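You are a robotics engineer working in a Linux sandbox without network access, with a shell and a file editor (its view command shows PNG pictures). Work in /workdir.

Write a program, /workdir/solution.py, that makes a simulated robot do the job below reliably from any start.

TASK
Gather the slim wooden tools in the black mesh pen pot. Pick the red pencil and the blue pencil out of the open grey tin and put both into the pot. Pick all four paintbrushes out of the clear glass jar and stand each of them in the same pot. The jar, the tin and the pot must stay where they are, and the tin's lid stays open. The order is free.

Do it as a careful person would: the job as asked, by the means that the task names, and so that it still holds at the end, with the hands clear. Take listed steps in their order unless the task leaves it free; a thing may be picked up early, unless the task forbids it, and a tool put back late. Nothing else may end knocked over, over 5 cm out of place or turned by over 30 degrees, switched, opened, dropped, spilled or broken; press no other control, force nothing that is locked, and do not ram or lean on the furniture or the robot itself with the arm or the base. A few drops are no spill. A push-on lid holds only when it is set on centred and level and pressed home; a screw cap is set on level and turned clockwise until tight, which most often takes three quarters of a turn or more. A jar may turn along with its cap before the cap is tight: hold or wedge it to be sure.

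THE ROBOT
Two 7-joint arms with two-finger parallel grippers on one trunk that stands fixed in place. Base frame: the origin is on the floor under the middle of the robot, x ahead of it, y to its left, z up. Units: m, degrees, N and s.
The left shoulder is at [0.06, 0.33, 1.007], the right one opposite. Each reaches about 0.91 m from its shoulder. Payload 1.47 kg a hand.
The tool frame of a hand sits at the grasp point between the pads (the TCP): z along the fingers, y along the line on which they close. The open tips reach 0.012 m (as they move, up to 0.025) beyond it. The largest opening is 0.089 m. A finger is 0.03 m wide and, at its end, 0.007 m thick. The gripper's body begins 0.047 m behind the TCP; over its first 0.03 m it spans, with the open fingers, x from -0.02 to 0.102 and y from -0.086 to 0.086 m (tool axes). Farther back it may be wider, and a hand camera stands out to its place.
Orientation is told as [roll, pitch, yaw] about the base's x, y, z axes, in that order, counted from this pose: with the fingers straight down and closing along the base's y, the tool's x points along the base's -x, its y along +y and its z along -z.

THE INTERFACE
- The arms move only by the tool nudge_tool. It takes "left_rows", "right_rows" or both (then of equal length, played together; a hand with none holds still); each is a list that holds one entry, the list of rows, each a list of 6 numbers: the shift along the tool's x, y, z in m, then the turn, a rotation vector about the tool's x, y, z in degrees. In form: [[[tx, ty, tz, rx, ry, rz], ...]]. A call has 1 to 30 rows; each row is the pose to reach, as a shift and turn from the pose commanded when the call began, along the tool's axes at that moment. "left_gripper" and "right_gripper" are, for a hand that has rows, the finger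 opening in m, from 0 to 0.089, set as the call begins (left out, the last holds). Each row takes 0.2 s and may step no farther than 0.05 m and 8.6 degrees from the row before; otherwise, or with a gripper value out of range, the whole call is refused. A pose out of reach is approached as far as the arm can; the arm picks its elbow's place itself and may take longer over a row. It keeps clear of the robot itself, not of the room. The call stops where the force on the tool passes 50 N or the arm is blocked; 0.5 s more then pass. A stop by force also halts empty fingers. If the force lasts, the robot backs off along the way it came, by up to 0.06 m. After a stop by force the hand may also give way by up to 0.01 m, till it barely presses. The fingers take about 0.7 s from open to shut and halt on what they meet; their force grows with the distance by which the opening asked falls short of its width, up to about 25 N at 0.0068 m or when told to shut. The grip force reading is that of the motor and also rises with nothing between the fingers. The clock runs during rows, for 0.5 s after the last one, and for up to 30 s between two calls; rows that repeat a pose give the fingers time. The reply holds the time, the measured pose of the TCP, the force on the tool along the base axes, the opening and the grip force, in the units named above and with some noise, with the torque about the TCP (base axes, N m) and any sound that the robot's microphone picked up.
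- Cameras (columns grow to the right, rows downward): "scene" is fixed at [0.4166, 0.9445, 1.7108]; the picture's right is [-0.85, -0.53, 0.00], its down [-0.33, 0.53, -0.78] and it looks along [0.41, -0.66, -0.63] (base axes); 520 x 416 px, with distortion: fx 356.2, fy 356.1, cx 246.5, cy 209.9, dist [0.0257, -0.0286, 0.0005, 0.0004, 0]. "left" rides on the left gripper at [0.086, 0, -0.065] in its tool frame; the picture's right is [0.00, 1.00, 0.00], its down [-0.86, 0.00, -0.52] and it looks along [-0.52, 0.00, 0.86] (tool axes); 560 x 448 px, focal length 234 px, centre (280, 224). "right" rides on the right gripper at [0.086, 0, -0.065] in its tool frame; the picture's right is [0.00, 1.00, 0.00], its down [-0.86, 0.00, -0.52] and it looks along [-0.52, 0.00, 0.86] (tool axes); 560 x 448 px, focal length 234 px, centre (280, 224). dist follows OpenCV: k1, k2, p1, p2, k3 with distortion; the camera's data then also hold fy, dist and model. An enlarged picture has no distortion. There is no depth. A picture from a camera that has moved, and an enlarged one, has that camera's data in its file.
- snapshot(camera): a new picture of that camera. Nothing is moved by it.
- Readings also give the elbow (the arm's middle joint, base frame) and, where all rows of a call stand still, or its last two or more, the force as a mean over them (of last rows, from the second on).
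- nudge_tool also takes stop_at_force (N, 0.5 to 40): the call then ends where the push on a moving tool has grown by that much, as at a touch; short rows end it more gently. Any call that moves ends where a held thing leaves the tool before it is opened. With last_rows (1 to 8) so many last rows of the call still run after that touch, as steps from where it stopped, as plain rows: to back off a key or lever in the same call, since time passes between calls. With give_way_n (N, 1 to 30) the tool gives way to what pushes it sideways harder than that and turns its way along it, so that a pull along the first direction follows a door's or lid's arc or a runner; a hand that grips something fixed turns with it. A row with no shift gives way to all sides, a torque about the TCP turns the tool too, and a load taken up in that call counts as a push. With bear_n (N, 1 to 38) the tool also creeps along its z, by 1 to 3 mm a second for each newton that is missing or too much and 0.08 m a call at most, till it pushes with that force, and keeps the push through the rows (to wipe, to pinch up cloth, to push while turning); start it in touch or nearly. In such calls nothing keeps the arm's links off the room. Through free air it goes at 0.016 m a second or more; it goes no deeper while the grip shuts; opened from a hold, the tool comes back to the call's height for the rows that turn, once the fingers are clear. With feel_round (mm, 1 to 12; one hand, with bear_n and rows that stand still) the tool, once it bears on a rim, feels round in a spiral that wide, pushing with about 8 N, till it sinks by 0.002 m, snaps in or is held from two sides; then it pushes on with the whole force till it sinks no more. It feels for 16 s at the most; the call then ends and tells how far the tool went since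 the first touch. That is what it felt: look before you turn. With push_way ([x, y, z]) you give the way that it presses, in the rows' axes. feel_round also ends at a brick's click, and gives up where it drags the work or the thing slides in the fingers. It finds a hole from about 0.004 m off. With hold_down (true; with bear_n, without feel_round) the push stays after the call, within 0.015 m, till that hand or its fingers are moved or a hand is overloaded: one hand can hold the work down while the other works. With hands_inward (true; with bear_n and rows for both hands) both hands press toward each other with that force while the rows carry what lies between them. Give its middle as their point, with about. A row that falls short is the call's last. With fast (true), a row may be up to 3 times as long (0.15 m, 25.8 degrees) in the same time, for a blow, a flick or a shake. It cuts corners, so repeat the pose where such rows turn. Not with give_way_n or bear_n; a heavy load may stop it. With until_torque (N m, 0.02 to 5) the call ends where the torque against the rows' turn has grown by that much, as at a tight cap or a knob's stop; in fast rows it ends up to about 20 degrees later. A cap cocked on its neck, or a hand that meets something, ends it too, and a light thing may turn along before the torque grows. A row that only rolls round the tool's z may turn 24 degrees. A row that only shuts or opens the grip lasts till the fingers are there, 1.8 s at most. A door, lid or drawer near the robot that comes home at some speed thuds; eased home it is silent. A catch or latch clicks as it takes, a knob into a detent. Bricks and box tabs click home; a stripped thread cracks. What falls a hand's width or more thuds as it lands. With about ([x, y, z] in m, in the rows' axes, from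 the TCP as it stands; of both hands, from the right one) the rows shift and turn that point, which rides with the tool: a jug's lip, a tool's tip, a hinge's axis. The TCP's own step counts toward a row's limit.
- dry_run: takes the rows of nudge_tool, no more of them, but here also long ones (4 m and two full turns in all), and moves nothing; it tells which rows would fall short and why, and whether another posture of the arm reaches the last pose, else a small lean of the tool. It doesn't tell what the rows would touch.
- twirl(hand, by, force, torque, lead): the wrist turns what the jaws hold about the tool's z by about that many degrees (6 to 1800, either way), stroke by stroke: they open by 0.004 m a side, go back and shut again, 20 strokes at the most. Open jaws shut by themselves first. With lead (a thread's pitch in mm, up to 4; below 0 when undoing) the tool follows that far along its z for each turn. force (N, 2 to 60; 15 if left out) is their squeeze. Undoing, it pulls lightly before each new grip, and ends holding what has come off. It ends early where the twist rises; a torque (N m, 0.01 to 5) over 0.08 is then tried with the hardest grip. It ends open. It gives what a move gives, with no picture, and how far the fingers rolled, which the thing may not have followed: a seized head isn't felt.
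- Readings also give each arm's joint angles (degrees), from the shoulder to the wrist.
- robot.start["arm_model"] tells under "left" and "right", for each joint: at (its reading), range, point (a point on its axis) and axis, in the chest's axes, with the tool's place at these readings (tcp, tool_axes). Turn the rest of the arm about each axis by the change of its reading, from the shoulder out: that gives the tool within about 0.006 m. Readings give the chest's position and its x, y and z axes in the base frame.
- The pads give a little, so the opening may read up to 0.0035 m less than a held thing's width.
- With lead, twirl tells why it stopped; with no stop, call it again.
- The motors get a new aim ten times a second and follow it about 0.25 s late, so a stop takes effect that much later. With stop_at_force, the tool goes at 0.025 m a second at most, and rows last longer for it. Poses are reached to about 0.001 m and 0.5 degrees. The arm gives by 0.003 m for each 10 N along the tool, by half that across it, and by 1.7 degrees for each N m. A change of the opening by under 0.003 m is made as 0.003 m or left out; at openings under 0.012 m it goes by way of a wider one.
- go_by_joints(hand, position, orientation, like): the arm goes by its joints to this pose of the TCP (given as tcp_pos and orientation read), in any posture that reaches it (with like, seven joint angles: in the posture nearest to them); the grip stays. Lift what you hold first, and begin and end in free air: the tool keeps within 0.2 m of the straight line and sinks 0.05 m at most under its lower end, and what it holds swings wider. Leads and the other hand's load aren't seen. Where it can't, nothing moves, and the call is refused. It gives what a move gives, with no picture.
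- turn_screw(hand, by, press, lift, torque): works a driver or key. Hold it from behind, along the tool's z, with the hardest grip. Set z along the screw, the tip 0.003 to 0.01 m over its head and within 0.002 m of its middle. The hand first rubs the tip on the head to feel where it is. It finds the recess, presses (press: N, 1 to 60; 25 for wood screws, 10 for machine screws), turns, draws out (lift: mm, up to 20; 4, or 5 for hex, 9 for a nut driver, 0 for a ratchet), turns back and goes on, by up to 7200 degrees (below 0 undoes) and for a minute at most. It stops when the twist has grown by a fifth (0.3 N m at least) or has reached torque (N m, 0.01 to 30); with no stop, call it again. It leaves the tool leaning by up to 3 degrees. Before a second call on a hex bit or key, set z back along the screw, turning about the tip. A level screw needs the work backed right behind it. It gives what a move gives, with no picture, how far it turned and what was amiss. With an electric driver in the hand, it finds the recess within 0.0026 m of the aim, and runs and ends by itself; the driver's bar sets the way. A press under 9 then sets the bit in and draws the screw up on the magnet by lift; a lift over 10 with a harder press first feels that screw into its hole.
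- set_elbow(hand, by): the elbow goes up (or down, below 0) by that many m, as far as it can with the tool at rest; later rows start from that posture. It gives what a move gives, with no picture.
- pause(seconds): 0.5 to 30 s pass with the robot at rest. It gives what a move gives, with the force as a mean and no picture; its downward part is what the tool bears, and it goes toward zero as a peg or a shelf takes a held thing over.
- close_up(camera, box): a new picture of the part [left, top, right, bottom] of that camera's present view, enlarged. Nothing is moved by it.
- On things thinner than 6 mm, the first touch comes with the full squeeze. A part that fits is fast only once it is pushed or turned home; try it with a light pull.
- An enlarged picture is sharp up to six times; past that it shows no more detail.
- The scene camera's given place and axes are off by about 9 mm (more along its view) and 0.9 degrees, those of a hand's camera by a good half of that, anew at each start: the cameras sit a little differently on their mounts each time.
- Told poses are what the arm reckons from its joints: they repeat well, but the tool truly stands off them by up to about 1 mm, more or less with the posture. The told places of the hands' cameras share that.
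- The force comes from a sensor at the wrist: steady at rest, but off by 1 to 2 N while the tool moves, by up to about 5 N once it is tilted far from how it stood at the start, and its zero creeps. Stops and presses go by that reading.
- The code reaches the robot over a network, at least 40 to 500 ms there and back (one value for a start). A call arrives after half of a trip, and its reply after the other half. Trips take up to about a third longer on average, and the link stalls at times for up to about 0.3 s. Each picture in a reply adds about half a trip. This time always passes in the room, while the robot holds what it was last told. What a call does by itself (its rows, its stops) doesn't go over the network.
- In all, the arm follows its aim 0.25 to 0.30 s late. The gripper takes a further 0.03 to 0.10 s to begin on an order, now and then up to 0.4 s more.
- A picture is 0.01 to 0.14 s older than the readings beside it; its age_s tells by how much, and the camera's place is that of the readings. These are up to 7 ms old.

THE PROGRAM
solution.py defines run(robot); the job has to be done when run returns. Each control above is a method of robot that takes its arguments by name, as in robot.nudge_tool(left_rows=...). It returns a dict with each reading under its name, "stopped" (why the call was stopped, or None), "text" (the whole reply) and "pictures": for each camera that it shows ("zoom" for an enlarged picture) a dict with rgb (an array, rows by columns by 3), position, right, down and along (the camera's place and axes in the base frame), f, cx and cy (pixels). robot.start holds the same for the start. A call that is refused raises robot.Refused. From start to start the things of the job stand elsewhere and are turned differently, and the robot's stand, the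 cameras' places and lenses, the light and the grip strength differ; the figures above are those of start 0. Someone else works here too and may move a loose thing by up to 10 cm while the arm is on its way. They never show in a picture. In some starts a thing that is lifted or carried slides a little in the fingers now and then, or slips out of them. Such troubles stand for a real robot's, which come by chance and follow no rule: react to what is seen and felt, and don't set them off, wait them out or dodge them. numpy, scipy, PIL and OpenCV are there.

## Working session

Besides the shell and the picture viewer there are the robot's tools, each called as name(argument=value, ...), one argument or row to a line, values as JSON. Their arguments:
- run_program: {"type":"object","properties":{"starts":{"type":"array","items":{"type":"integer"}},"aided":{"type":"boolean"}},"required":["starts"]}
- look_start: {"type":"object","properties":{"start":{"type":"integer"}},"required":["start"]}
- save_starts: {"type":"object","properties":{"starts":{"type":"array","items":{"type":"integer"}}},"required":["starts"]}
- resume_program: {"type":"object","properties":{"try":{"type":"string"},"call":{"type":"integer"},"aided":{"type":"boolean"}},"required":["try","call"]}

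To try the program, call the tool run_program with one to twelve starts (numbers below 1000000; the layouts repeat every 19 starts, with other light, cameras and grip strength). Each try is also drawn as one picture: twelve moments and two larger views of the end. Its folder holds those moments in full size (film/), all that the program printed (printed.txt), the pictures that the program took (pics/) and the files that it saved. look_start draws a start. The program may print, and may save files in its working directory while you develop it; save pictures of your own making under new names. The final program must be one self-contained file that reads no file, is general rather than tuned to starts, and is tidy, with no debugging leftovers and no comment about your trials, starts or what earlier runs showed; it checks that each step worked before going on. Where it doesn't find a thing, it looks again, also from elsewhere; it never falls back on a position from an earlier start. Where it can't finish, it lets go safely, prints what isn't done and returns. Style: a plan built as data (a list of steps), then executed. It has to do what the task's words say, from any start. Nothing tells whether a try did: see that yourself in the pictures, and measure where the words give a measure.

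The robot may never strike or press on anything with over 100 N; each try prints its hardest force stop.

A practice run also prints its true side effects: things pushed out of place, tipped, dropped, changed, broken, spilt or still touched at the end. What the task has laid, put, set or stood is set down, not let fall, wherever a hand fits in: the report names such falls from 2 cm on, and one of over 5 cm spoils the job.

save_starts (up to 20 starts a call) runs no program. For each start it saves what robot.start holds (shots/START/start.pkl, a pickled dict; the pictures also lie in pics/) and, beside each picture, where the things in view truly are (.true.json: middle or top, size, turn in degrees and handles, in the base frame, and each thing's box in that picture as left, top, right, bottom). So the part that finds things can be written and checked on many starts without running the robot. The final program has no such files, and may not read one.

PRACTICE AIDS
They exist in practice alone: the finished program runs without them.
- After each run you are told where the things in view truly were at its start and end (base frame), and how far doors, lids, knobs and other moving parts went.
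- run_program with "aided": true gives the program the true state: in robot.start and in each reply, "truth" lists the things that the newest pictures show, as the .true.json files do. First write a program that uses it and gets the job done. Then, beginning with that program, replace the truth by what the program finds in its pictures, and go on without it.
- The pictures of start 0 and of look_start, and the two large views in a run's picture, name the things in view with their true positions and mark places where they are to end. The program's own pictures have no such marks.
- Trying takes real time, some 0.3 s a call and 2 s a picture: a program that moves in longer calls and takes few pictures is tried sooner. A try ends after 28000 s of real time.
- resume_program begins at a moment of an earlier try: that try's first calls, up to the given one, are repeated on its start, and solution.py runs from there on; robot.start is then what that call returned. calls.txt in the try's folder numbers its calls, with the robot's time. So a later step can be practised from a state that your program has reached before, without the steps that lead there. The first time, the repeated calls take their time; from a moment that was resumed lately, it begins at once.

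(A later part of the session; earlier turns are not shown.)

View /workdir/dev/scenes0.png

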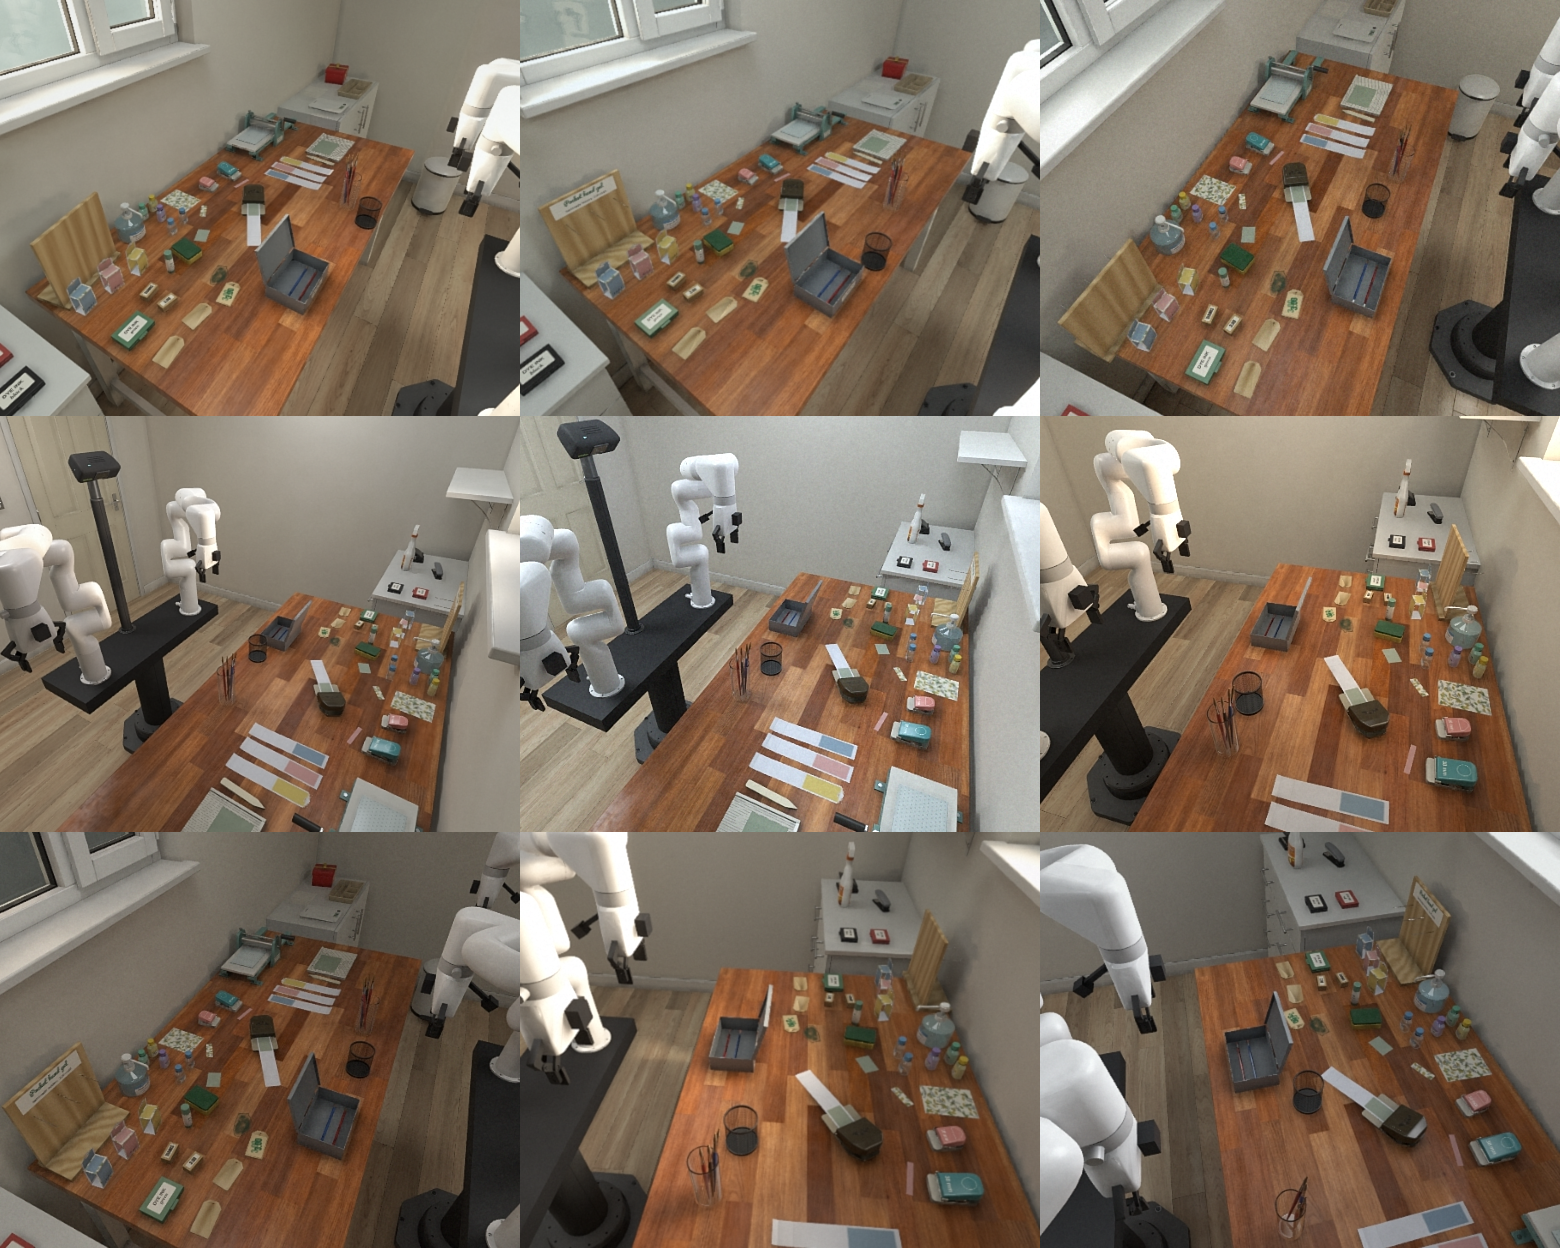

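View /workdir/dev/scenes1.png

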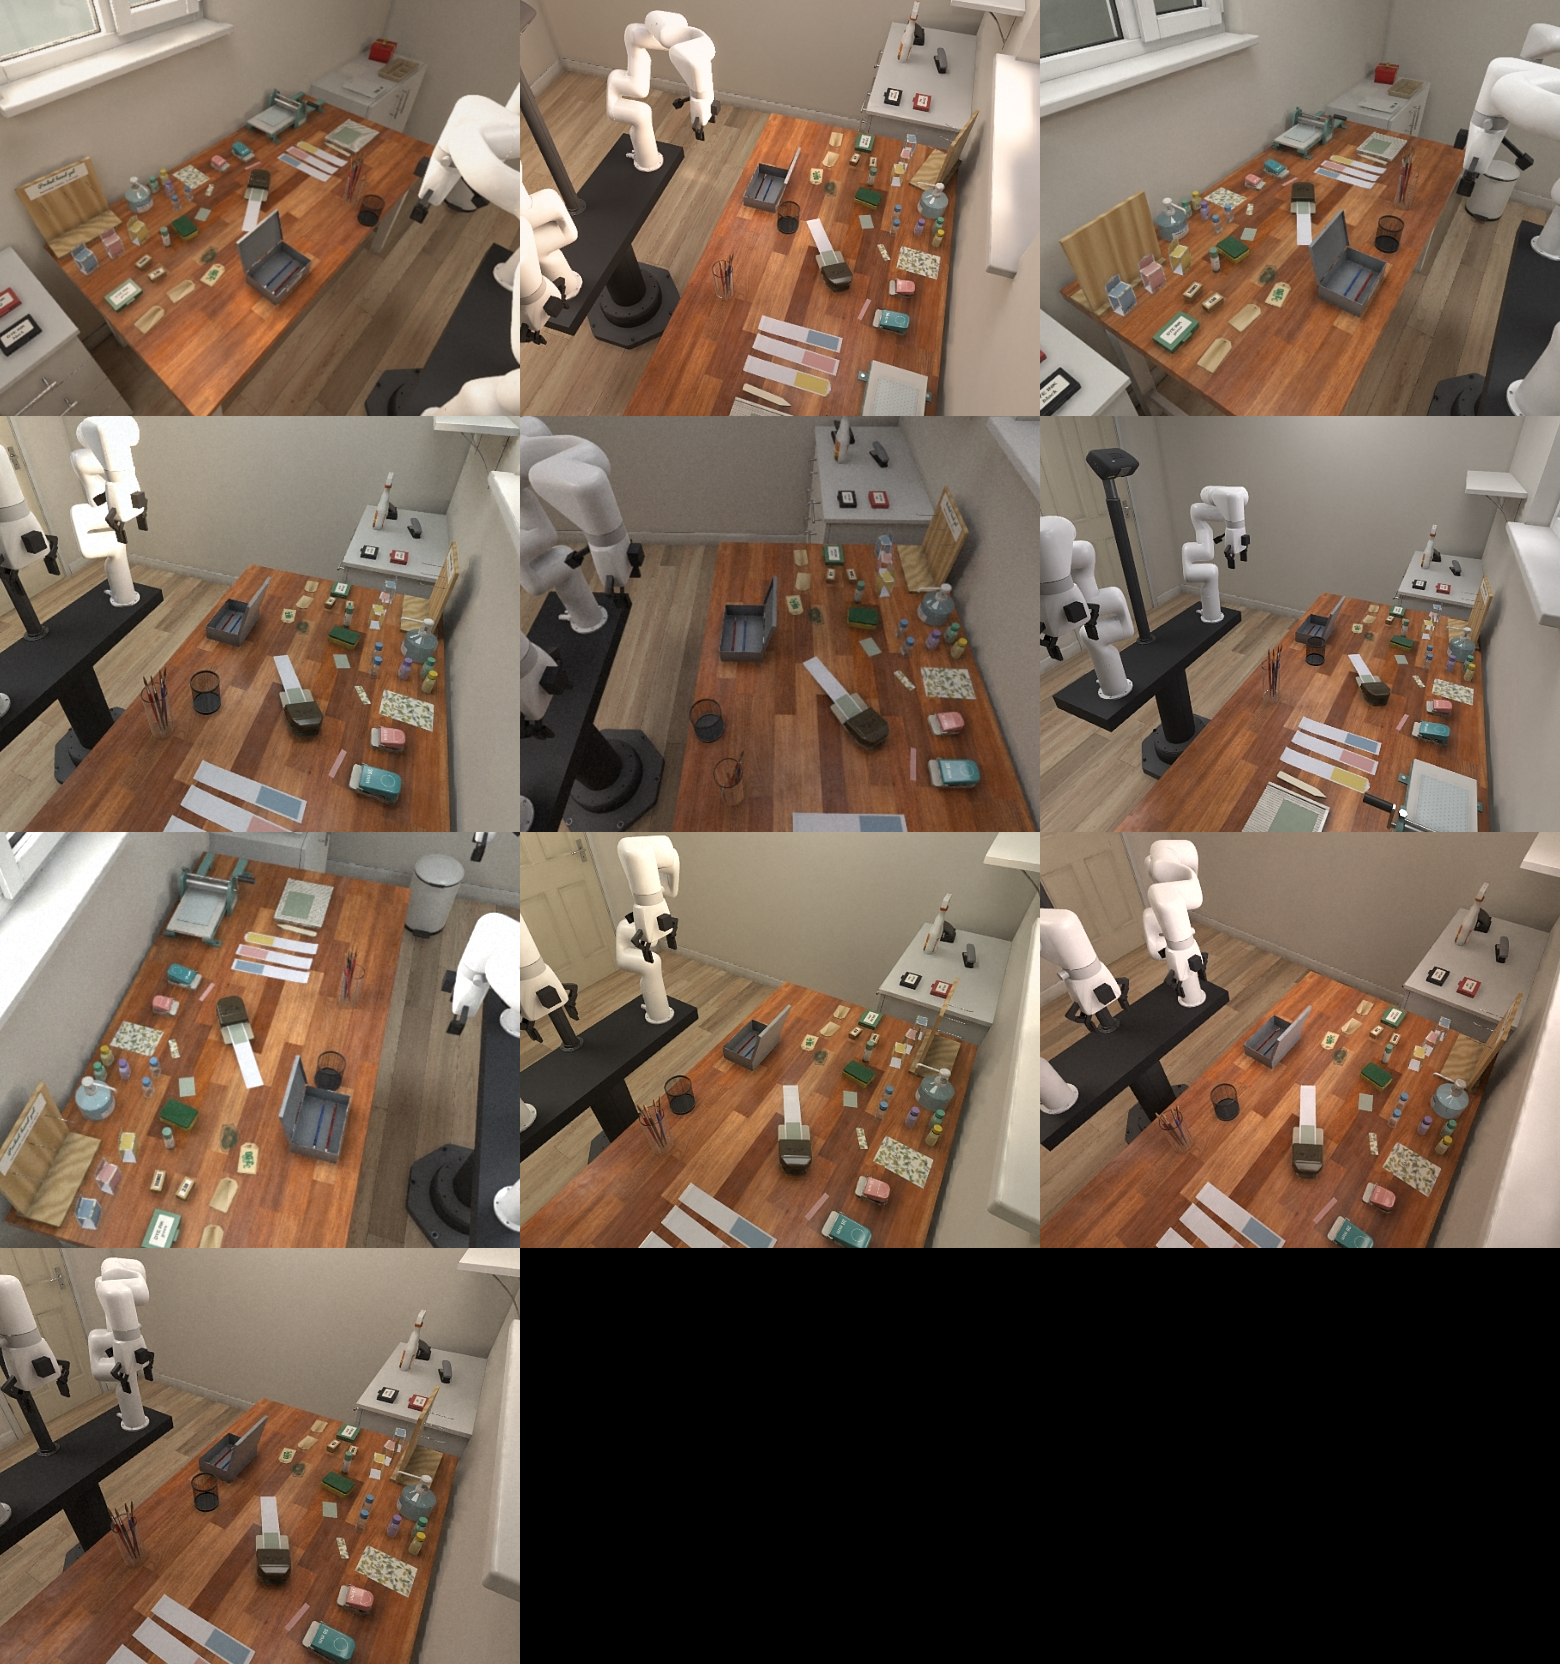

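```bash
cd /workdir; cat > dev/base.py <<'EOF'
import numpy as np, pickle, cv2, time
from scipy.spatial.transform import Rotation as Rot
R0 = np.diag([-1.0, 1.0, -1.0])
def rpy2R(o): return Rot.from_euler('xyz', o, degrees=True).as_matrix() @ R0
def R2rpy(R): return Rot.from_matrix(R @ R0).as_euler('xyz', degrees=True)
def unit(v):
    v=np.asarray(v,float); return v/np.linalg.norm(v)
def aim(heading, tilt, spin=0):
    """tool z tilted by `tilt` from straight down toward `heading`; spin about the tool z"""
    return Rot.from_euler('z',heading,degrees=True).as_matrix() @ Rot.from_euler('y',-tilt,degrees=True).as_matrix() @ R0 @ Rot.from_euler('z',spin,degrees=True).as_matrix()
class Bot:
    def __init__(s, robot):
        s.r=robot; s.last=robot.start; s.log=[]
    def pose(s,h): return np.array(s.last[h+'_tcp_pos']), rpy2R(s.last[h+'_orientation'])
    def rows(s,h,p,R,step=0.04,turn=7):
        p0,Ra=s.pose(h)
        d=Ra.T@(np.array(p)-p0); w=Rot.from_matrix(Ra.T@R).as_rotvec(degrees=True)
        n=int(max(1,np.ceil(np.linalg.norm(d)/step),np.ceil(np.linalg.norm(w)/turn)))
        return [list(map(float,np.r_[d,w]*(i+1)/n)) for i in range(n)]
    def move(s,h,p,R,grip=None,step=0.04,turn=7,**kw):
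        while True:
            rows=s.rows(h,p,R,step,turn)
            a={h+'_rows':[rows[:30]]}
            if grip is not None: a[h+'_gripper']=grip
            s.last=s.r.nudge_tool(**a,**kw)
            if len(rows)<=30 or s.last['stopped']: break
        q,_=s.pose(h)
        print('move',h,np.round(p,4),'->',q,s.last[h+'_orientation'],s.last['stopped'],s.last[h+'_joint angles'],list(s.last.get('pictures',{})),s.last['time_s'])
        return s.last
    def snap(s,c):
        r=s.r.snapshot(camera=c); return r['pictures'][c]
    def zoom(s,c,box):
        r=s.r.close_up(camera=c,box=[float(b) for b in box]); return r['pictures']['zoom']
def project(pic,P):
    d=np.asarray(P,float)-pic['position']
    z=d@pic['along']
    return np.stack([pic['cx']+pic['f']*(d@pic['right'])/z, pic['cy']+pic['f']*(d@pic['down'])/z],-1)
def boxat(pic,P,half):
    u,v=project(pic,P); H,W=pic['rgb'].shape[:2]
    hw=half; hh=half*H/W
    u=np.clip(u,hw,W-hw); v=np.clip(v,hh,H-hh)
    return [u-hw,v-hh,u+hw,v+hh]
EOF
cat > solution.py <<'EOF'
import sys; sys.path.insert(0,'/workdir/dev')
exec(open('/workdir/dev/base.py').read())
def run(robot):
    b=Bot(robot)
    print(robot.start.get('truth'))
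    sc=robot.start['pictures']['scene']
    r=b.move('left',[0.60,0.22,1.05],aim(0,0))
    print(r['text']); print(r.keys())
    p=b.snap('left')
    z=b.zoom('left',boxat(p,[0.66,0.22,0.81],100)); print({k:(v if k!='rgb' else v.shape) for k,v in z.items()})
    r=b.move('right',[0.55,-0.26,1.02],aim(0,60))
    p=b.snap('right')
    z=b.zoom('right',boxat(p,[0.68,-0.26,0.95],120))
    z=b.zoom('scene',boxat(sc,[0.675,-0.26,0.92],43))
    z=b.zoom('scene',boxat(sc,[0.6,0.22,1.1],60))
    r=b.move('left',[0.60,0.22,1.05],aim(90,0),grip=0.02)
    z=b.zoom('scene',boxat(sc,[0.6,0.22,1.1],60))
    p=b.snap('left')
    print(robot.dry_run(left_rows=[[[0,0,0.1,0,0,0],[0.9,0,0,0,0,0]]]))
EOF
```

```text
(no output)
```

run_program(
  starts=[0],
  aided=true,
)

```text
start 0: the program ran to its end; ended at 11 s after 12 calls; force stops 0; side effects: none; picture: runs/002_start0/film.png
truly, at the start (base frame, m): art brush middle [0.681, -0.28, 0.926], turned -72.0 degrees; pen pot top [0.579, -0.202, 0.804], turned 10.0 degrees; display stand middle [1.288, 0.561, 0.935], turned 101.0 degrees; art brush middle [0.692, -0.274, 0.926], turned -40.0 degrees; art brush middle [0.697, -0.257, 0.926], turned 7.0 degrees; art brush middle [0.69, -0.247, 0.924], turned 4.0 degrees; pencil middle [0.672, 0.22, 0.806], turned -90.0 degrees; pencil middle [0.638, 0.22, 0.806], turned -90.0 degrees; pen pot middle [0.579, -0.202, 0.849], turned 10.0 degrees; brush jar middle [0.675, -0.26, 0.875], turned -90.0 degrees
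truly, at the end (base frame, m): art brush middle [0.681, -0.28, 0.926], turned -72.0 degrees; pen pot top [0.579, -0.202, 0.804], turned 10.0 degrees; display stand middle [1.288, 0.561, 0.935], turned 101.0 degrees; art brush middle [0.692, -0.274, 0.926], turned -40.0 degrees; art brush middle [0.697, -0.257, 0.926], turned 7.0 degrees; art brush middle [0.69, -0.247, 0.924], turned 4.0 degrees; pencil middle [0.672, 0.22, 0.806], turned -90.0 degrees; pencil middle [0.638, 0.22, 0.806], turned -90.0 degrees; pen pot middle [0.579, -0.202, 0.849], turned 10.0 degrees; cash tin lid middle [0.756, 0.22, 0.924], turned to 105.0 degrees (shut 0.0, open 105.0); brush jar middle [0.675, -0.26, 0.875], turned -90.0 degrees; cash tin middle [0.672, 0.22, 0.829], turned -90.0 degrees; smeared price tag middle [0.837, 0.365, 0.802], turned -81.0 degrees
truly, parts that move: cash tin lid turns from 0 (shut) to 105 (open) degrees: 105 at the start, 105 to 105 on the way, 105 at the end
2, 'age_s': 0.026, 'rgb': (448, 560, 3)}
move right [ 0.55 -0.26  1.02] -> [ 0.5499 -0.2601  1.0205] [0.4, -59.8, -0.4] None [69.6, -38.9, -58.7, 145.7, -113.2, 32.3, -85.5] [] 5.9
move left [0.6  0.22 1.05] -> [0.6001 0.2197 1.0491] [0.1, 0.0, 90.1] None [27.5, 15.3, -19.1, 85.0, 5.1, 80.5, -81.7] [] 10.4
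{'stopped': None, 'text': 'left hand would fall short: row 2 (row 2: the arm is stretched; short by 0.593 m and 0.0 degrees; no clear posture reaches the last pose from here)', 'left hand would fall short': 'row 2 (row 2: the arm is stretched; short by 0.593 m and 0.0 degrees; no clear posture reaches the last pose from here)', 'truth': [{'name': 'art brush', 'centre': [0.681, -0.28, 0.926], 'size': [0.225, 0.009, 0.01], 'yaw': -72.0, 'tilt': 84, 'foot_top_z': [0.814, 1.039]}, {'name': 'pen pot', 'top': [0.579, -0.202, 0.804], 'size': [0.055, 0.055], 'yaw': 10.0}, {'name': 'display stand', 'centre': [1.288, 0.561, 0.935], 'size': [0.25, 0.125, 0.27], 'yaw': 101.0, 'tilt': 0, 'foot_top_z': [0.8, 1.07]}, {'name': 'art brush', 'centre': [0.692, -0.274, 0.926], 'size': [0.225, 0.009, 0.01], 'yaw': -40.0, 'tilt': 87, 'foot_top_z': [0.814, 1.039]}, {'name': 'art brush', 'centre': [0.697, -0.257, 0.926], 'size': [0.225, 0.009, 0.01], 'yaw': 7.0, 'tilt': 90, 'foot_top_z': [0.814, 1.039]}, {'name': 'art brush', 'centre': [0.69, -0.247, 0.924], 'size': [0.225, 0.009, 0.01], 'yaw': 4.0, 'tilt': 95, 'foot_top_z': [0.813, 1.036]}, {'name': 'pencil', 'centre': [0.672, 0.22, 0.806], 'size': [0.172, 0.008, 0.008], 'yaw': -90.0, 'tilt': 0, 'foot_top_z': [0.802, 0.81]}, {'name': 'pencil', 'centre': [0.638, 0.22, 0.806], 'size': [0.172, 0.008, 0.008], 'yaw': -90.0, 'tilt': 0, 'foot_top_z': [0.802, 0.81]}, {'name': 'pen pot', 'centre': [0.579, -0.202, 0.849], 'size': [0.08, 0.08, 0.098], 'yaw': 10.0, 'tilt': 0, 'foot_top_z': [0.8, 0.898]}, {'name': 'cash tin lid', 'centre': [0.756, 0.22, 0.924], 'handles': [[0.766, 0.22, 0.985]], 'moves': 'turns', 'axis': [0.0, 1.0, 0.0], 'pivot': [0.737, 0.22, 0.854], 'now': 105.0, 'shut_open': [0.0, 105.0]}, {'name': 'brush jar', 'centre': [0.675, -0.26,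 0.875], 'size': [0.064, 0.062, 0.15], 'yaw': -90.0, 'tilt': 0, 'foot_top_z': [0.8, 0.95]}, {'name': 'cash tin', 'centre': [0.672, 0.22, 0.829], 'size': [0.19, 0.134, 0.058], 'yaw': -90.0, 'tilt': 0, 'foot_top_z': [0.8, 0.857]}, {'name': 'smeared price tag', 'centre': [0.837, 0.365, 0.802], 'size': [0.09, 0.05, 0.003], 'yaw': -81.0, 'tilt': 0, 'foot_top_z': [0.8, 0.803]}], 'pictures': {}}
```

```bash
cd /workdir; ls -R runs/002_start0; cat runs/002_start0/calls.txt; cut -c1-400 runs/002_start0/printed.txt | head -40; cat > dev/montage.py <<'EOF'
import sys
from PIL import Image
def montage(files,out,cols=3,size=None):
    ims=[Image.open(f).convert('RGB') if isinstance(f,str) else Image.fromarray(f) for f in files]
    if size: ims=[i.resize(size,Image.LANCZOS) for i in ims]
    w=max(i.width for i in ims); h=max(i.height for i in ims)
    cols=min(cols,len(ims))
    W=Image.new('RGB',(w*cols,h*((len(ims)+cols-1)//cols)))
    for k,i in enumerate(ims): W.paste(i,(k%cols*w,k//cols*h))
    W.save(out)
if __name__=='__main__':
    montage(sys.argv[3:],sys.argv[1],int(sys.argv[2]))
EOF
python3 dev/montage.py dev/m.png 3 runs/002_start0/pics/00[1-9]*.png
```

```text
runs/002_start0:
calls.txt
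film
film.png
pics
printed.txt
solution.py

runs/002_start0/film:
00_0s.png
01_0s.png
02_0s.png
03_6s.png
04_6s.png
05_6s.png
06_6s.png
07_6s.png
08_6s.png
09_11s.png
10_11s.png
11_11s.png

runs/002_start0/pics:
000_left.json
000_left.png
000_right.json
000_right.png
000_scene.json
000_scene.png
002_left.json
002_left.png
003_zoom.json
003_zoom.png
006_right.json
006_right.png
007_zoom.json
007_zoom.png
008_zoom.json
008_zoom.png
009_zoom.json
009_zoom.png
011_zoom.json
011_zoom.png
012_left.json
012_left.png
1 3.2 s nudge_tool
2 3.3 s snapshot
3 3.4 s close_up
4 5.9 s nudge_tool
5 6.0 s snapshot
6 6.1 s close_up
7 6.2 s close_up
8 6.4 s close_up
9 10.4 s nudge_tool
10 10.5 s close_up
11 10.6 s snapshot
12 10.8 s dry_run
[{'name': 'art brush', 'centre': [0.681, -0.28, 0.926], 'size': [0.225, 0.009, 0.01], 'yaw': -72.0, 'tilt': 84, 'foot_top_z': [0.814, 1.039]}, {'name': 'pen pot', 'top': [0.579, -0.202, 0.804], 'size': [0.055, 0.055], 'yaw': 10.0}, {'name': 'display stand', 'centre': [1.288, 0.561, 0.935], 'size': [0.25, 0.125, 0.27], 'yaw': 101.0, 'tilt': 0, 'foot_top_z': [0.8, 1.07]}, {'name': 'art brush', 'cent
move left [0.6  0.22 1.05] -> [0.5996 0.2201 1.0505] [0.0, 0.0, -0.1] None [22.1, 14.8, -12.6, 85.0, 3.2, 80.5, -170.7] [] 3.2
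time_s: 3.2
left_tcp_pos: [0.5996, 0.2201, 1.0505]
left_orientation: [0.0, 0.0, -0.1]
left_wrist_force: [-0.2, 0.0, 0.0]
left_torque: [0.01, -0.03, 0.0]
left_finger_gap: 0.0887
left_gripper_force: 0.1
left_joint angles: [22.1, 14.8, -12.6, 85.0, 3.2, 80.5, -170.7]
left_elbow: [0.179, 0.294, 1.277]
right_tcp_pos: [0.3735, -0.2742, 1.1231]
right_orientation: [0.1, 0.0, -0.1]
right_wrist_force: [-0.1, -0.2, 0.1]
right_torque: [0.03, -0.02, 0.0]
right_finger_gap: 0.0887
right_gripper_force: 0.2
right_joint angles: [76.3, -45.5, -39.1, 116.9, -27.2, 100.1, -138.4]
right_elbow: [0.049, -0.513, 1.2409]
left joints allow a turn about the tool's z of: [0.0, -360.0]
chest position: [-0.0002, -0.0, 1.007]
chest axes: [[1.0, 0.0, 0.0], [0.0, 1.0, 0.0], [0.0, 0.0, 1.0]]
dict_keys(['stopped', 'text', 'time_s', 'left_tcp_pos', 'left_orientation', 'left_wrist_force', 'left_torque', 'left_finger_gap', 'left_gripper_force', 'left_joint angles', 'left_elbow', 'right_tcp_pos', 'right_orientation', 'right_wrist_force', 'right_torque', 'right_finger_gap', 'right_gripper_force', 'right_joint angles', 'right_elbow', "left joints allow a turn about the tool's z of", 'chest p
{'position': array([0.5123, 0.2208, 1.1144]), 'right': array([ 1.2e-03,  1.0e+00, -2.0e-04]), 'down': array([ 0.8559, -0.0009,  0.5172]), 'along': array([ 5.172e-01, -7.000e-04, -8.559e-01]), 'f': 653.7, 'cx': 281.1, 'cy': 284.2, 'age_s': 0.026, 'rgb': (448, 560, 3)}
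move right [ 0.55 -0.26  1.02] -> [ 0.5499 -0.2601  1.0205] [0.4, -59.8, -0.4] None [69.6, -38.9, -58.7, 145.7, -113.2, 32.3, -85.5] [] 5.9
move left [0.6  0.22 1.05] -> [0.6001 0.2197 1.0491] [0.1, 0.0, 90.1] None [27.5, 15.3, -19.1, 85.0, 5.1, 80.5, -81.7] [] 10.4
{'stopped': None, 'text': 'left hand would fall short: row 2 (row 2: the arm is stretched; short by 0.593 m and 0.0 degrees; no clear posture reaches the last pose from here)', 'left hand would fall short': 'row 2 (row 2: the arm is stretched; short by 0.593 m and 0.0 degrees; no clear posture reaches the last pose from here)', 'truth': [{'name': 'art brush', 'centre': [0.681, -0.28, 0.926], 'size
```

View /workdir/dev/m.png

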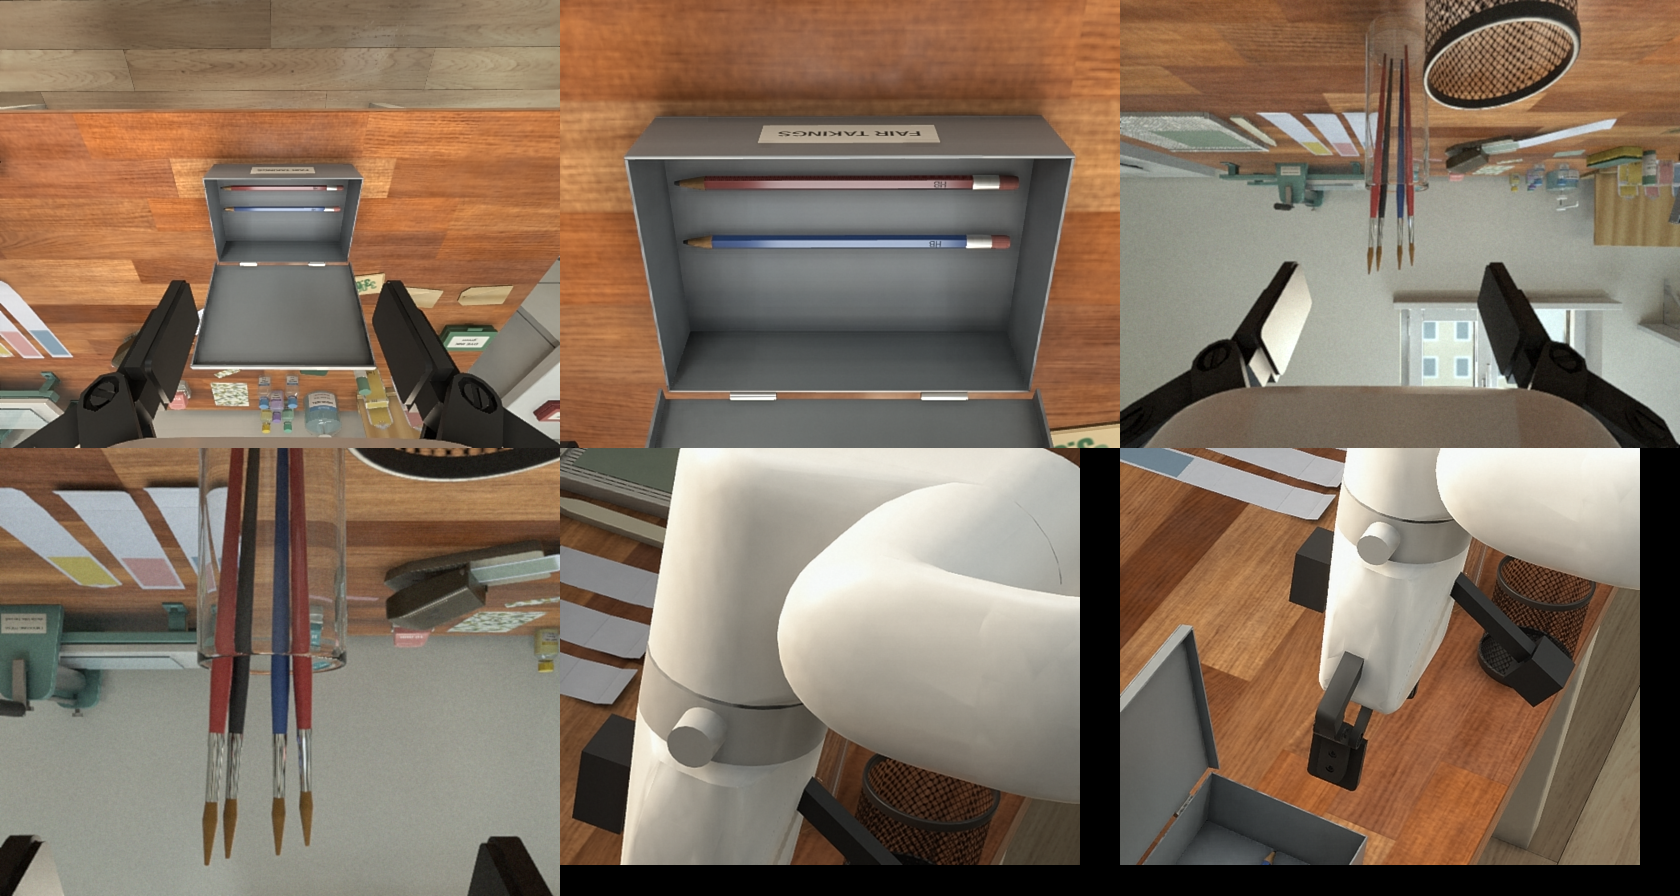

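```bash
cd /workdir; python3 dev/montage.py dev/m.png 2 runs/002_start0/pics/01[12]*.png
```

```text
(no output)
```

View /workdir/dev/m.png

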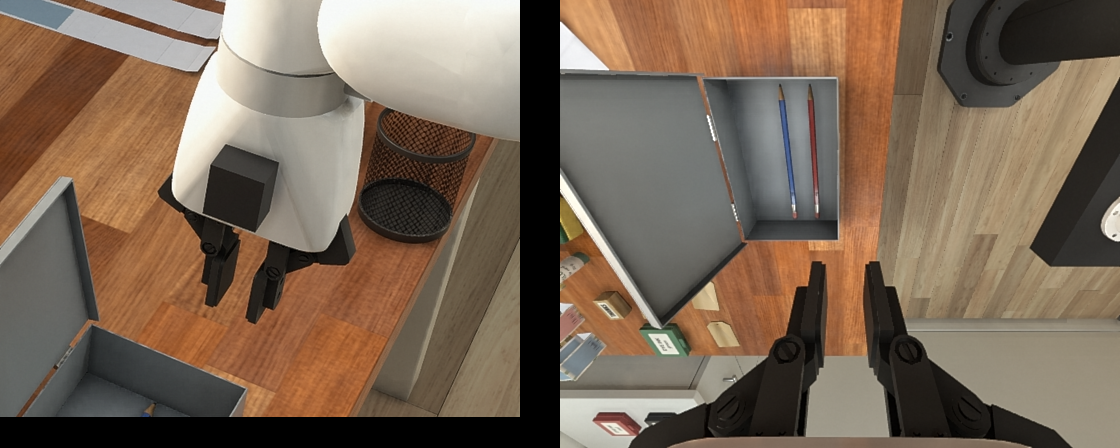

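```bash
cd /workdir; cat > solution.py <<'EOF'
import sys; sys.path.insert(0,'/workdir/dev')
exec(open('/workdir/dev/base.py').read())
def run(robot):
    b=Bot(robot); out=[]
    b.move('right',[0.42,-0.36,1.32],aim(70,59))
    P=np.array([0.52,0.10,1.15])
    def shot(tag):
        b.last=robot.pause(seconds=0.5)
        p=b.snap('right')
        c=p['position']
        z=b.zoom('right',boxat(p,P+[0,0,0.07],90))
        z2=b.zoom('right',boxat(p,P+[0,0,0.02],45))
        out.append((tag,p,z,z2,b.pose('left'),b.last['left_finger_gap'],b.last['left_joint angles']))
        return c
    b.move('left',P,aim(70,0))
    c=b.snap('right')['position']
    h=np.degrees(np.arctan2(*(P-c)[[1,0]]))
    b.move('left',P,aim(h,0)); shot('open front')
    b.move('left',P,aim(h,0),grip=0.024); shot('24 front')
    b.move('left',P,aim(h,0),grip=0.008); shot('8 front')
    b.move('left',P,aim(h+90,0),grip=0.024); shot('24 side')
    b.move('left',P,aim(h+180,0),grip=0.024); shot('24 back')
    pickle.dump(out,open('geom.pkl','wb'))
EOF
```

```text
(no output)
```

run_program(
  starts=[0],
)

```text
start 0: the program ran to its end; ended at 24 s after 28 calls; force stops 0; side effects: none; picture: runs/003_start0/film.png
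truly, at the start (base frame, m): art brush middle [0.681, -0.28, 0.926], turned -72.0 degrees; pen pot top [0.579, -0.202, 0.804], turned 10.0 degrees; display stand middle [1.288, 0.561, 0.935], turned 101.0 degrees; art brush middle [0.692, -0.274, 0.926], turned -40.0 degrees; art brush middle [0.697, -0.257, 0.926], turned 7.0 degrees; art brush middle [0.69, -0.247, 0.924], turned 4.0 degrees; pencil middle [0.672, 0.22, 0.806], turned -90.0 degrees; pencil middle [0.638, 0.22, 0.806], turned -90.0 degrees; pen pot middle [0.579, -0.202, 0.849], turned 10.0 degrees; brush jar middle [0.675, -0.26, 0.875], turned -90.0 degrees
truly, at the end (base frame, m): art brush middle [0.681, -0.28, 0.926], turned -72.0 degrees; pen pot top [0.579, -0.202, 0.804], turned 10.0 degrees; display stand middle [1.288, 0.561, 0.935], turned 101.0 degrees; art brush middle [0.692, -0.274, 0.926], turned -40.0 degrees; art brush middle [0.697, -0.257, 0.926], turned 7.0 degrees; art brush middle [0.69, -0.247, 0.924], turned 4.0 degrees; pencil middle [0.672, 0.22, 0.806], turned -90.0 degrees; pencil middle [0.638, 0.22, 0.806], turned -90.0 degrees; cash tin lid middle [0.756, 0.22, 0.924], turned to 105.0 degrees (shut 0.0, open 105.0); cash tin middle [0.672, 0.22, 0.829], turned -90.0 degrees; pen pot middle [0.579, -0.202, 0.849], turned 10.0 degrees
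truly, parts that move: cash tin lid turns from 0 (shut) to 105 (open) degrees: 105 at the start, 105 to 105 on the way, 105 at the end
move right [ 0.42 -0.36  1.32] -> [ 0.4185 -0.3615  1.3206] [1.2, -59.1, 69.0] None [161.6, -87.3, 25.0, 90.4, -88.7, 145.9, -175.1] [] 4.1
move left [0.52 0.1  1.15] -> [0.52   0.1005 1.1498] [0.2, 0.1, 70.0] None [28.0, 10.7, -1.8, 73.5, 0.5, 96.0, -83.7] [] 6.9
move left [0.52 0.1  1.15] -> [0.5198 0.0993 1.1499] [0.1, -0.1, 76.2] None [28.4, 10.7, -2.1, 73.5, 0.3, 95.9, -77.4] [] 7.9
move left [0.52 0.1  1.15] -> [0.5201 0.1008 1.15  ] [-0.4, 0.2, 76.6] None [28.2, 10.0, -2.2, 74.5, 0.5, 95.1, -77.2] [] 10.7
move left [0.52 0.1  1.15] -> [0.5199 0.0993 1.1502] [0.0, -0.1, 76.1] None [28.4, 10.6, -2.0, 73.6, 0.3, 95.8, -77.4] [] 13.6
move left [0.52 0.1  1.15] -> [0.5202 0.1003 1.1497] [0.1, -0.2, 166.2] None [32.4, 10.8, -7.2, 73.4, 1.5, 96.0, 11.7] [] 18.3
move left [0.52 0.1  1.15] -> [0.5198 0.0992 1.1497] [-0.1, 0.2, -103.5] None [37.0, 10.9, -12.2, 73.6, 2.1, 95.9, 101.7] [] 22.9
```

```bash
cd /workdir; ls runs/003_start0; cat > dev/geom.py <<'EOF'
import sys; sys.path.insert(0,'/workdir/dev')
from base import *
from montage import montage
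out=pickle.load(open('runs/003_start0/geom.pkl','rb'))
def ortho(pic,O,A,B,ar,br,res):
    a=np.arange(ar[0],ar[1],res); b=np.arange(br[0],br[1],res)
    P=O+a[None,:,None]*A+b[:,None,None]*B
    uv=project(pic,P).astype(np.float32)-0.5
    im=cv2.remap(pic['rgb'],uv[...,0],uv[...,1],cv2.INTER_CUBIC)
    im=(255*(im/255.)**0.6).astype(np.uint8).copy()
    for x in np.arange(np.ceil(ar[0]/.02)*.02,ar[1],0.02):
        u=int((x-ar[0])/res); im[::3,min(u,im.shape[1]-1)]=(0,255,0); cv2.putText(im,'%d'%round(x*1000),(u+1,10),0,0.35,(255,0,0))
    for y in np.arange(np.ceil(br[0]/.02)*.02,br[1],0.02):
        v=int((y-br[0])/res); im[min(v,im.shape[0]-1),::3]=(0,255,0); cv2.putText(im,'%d'%round(y*1000),(0,v-1),0,0.35,(255,0,0))
    return im
ims=[]
for tag,p,z,z2,(P,R),gap,j in out:
    print(tag,gap,R.T@(p['position']-P))
    A=R[:,0] if 'side' in tag else R[:,1]
    if tag in('open front','24 side','24 back'): ims.append(ortho(z,P,A,R[:,2],(-.13,.13),(-.23,.04),0.0005))
for tag,p,z,z2,(P,R),gap,j in out:
    A=R[:,0] if 'side' in tag else R[:,1]
    if tag in('8 front','24 side','24 back'): ims.append(ortho(z2,P,A,R[:,2],(-.065,.065),(-.09,.04),0.00025))
montage(ims,'dev/m.png',3)
EOF
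python3 dev/geom.py
```

```text
calls.txt
film
film.png
geom.pkl
pics
printed.txt
solution.py
open front 0.0887 [ 0.57051308 -0.00132534 -0.13059844]
24 front 0.0236 [ 0.57271025  0.00247928 -0.12782207]
8 front 0.0077 [ 0.5705371  -0.0014562  -0.13059597]
24 side 0.0236 [ 0.00087872  0.5721539  -0.12890546]
24 back 0.0236 [-0.57016398 -0.00059589 -0.13199021]
```

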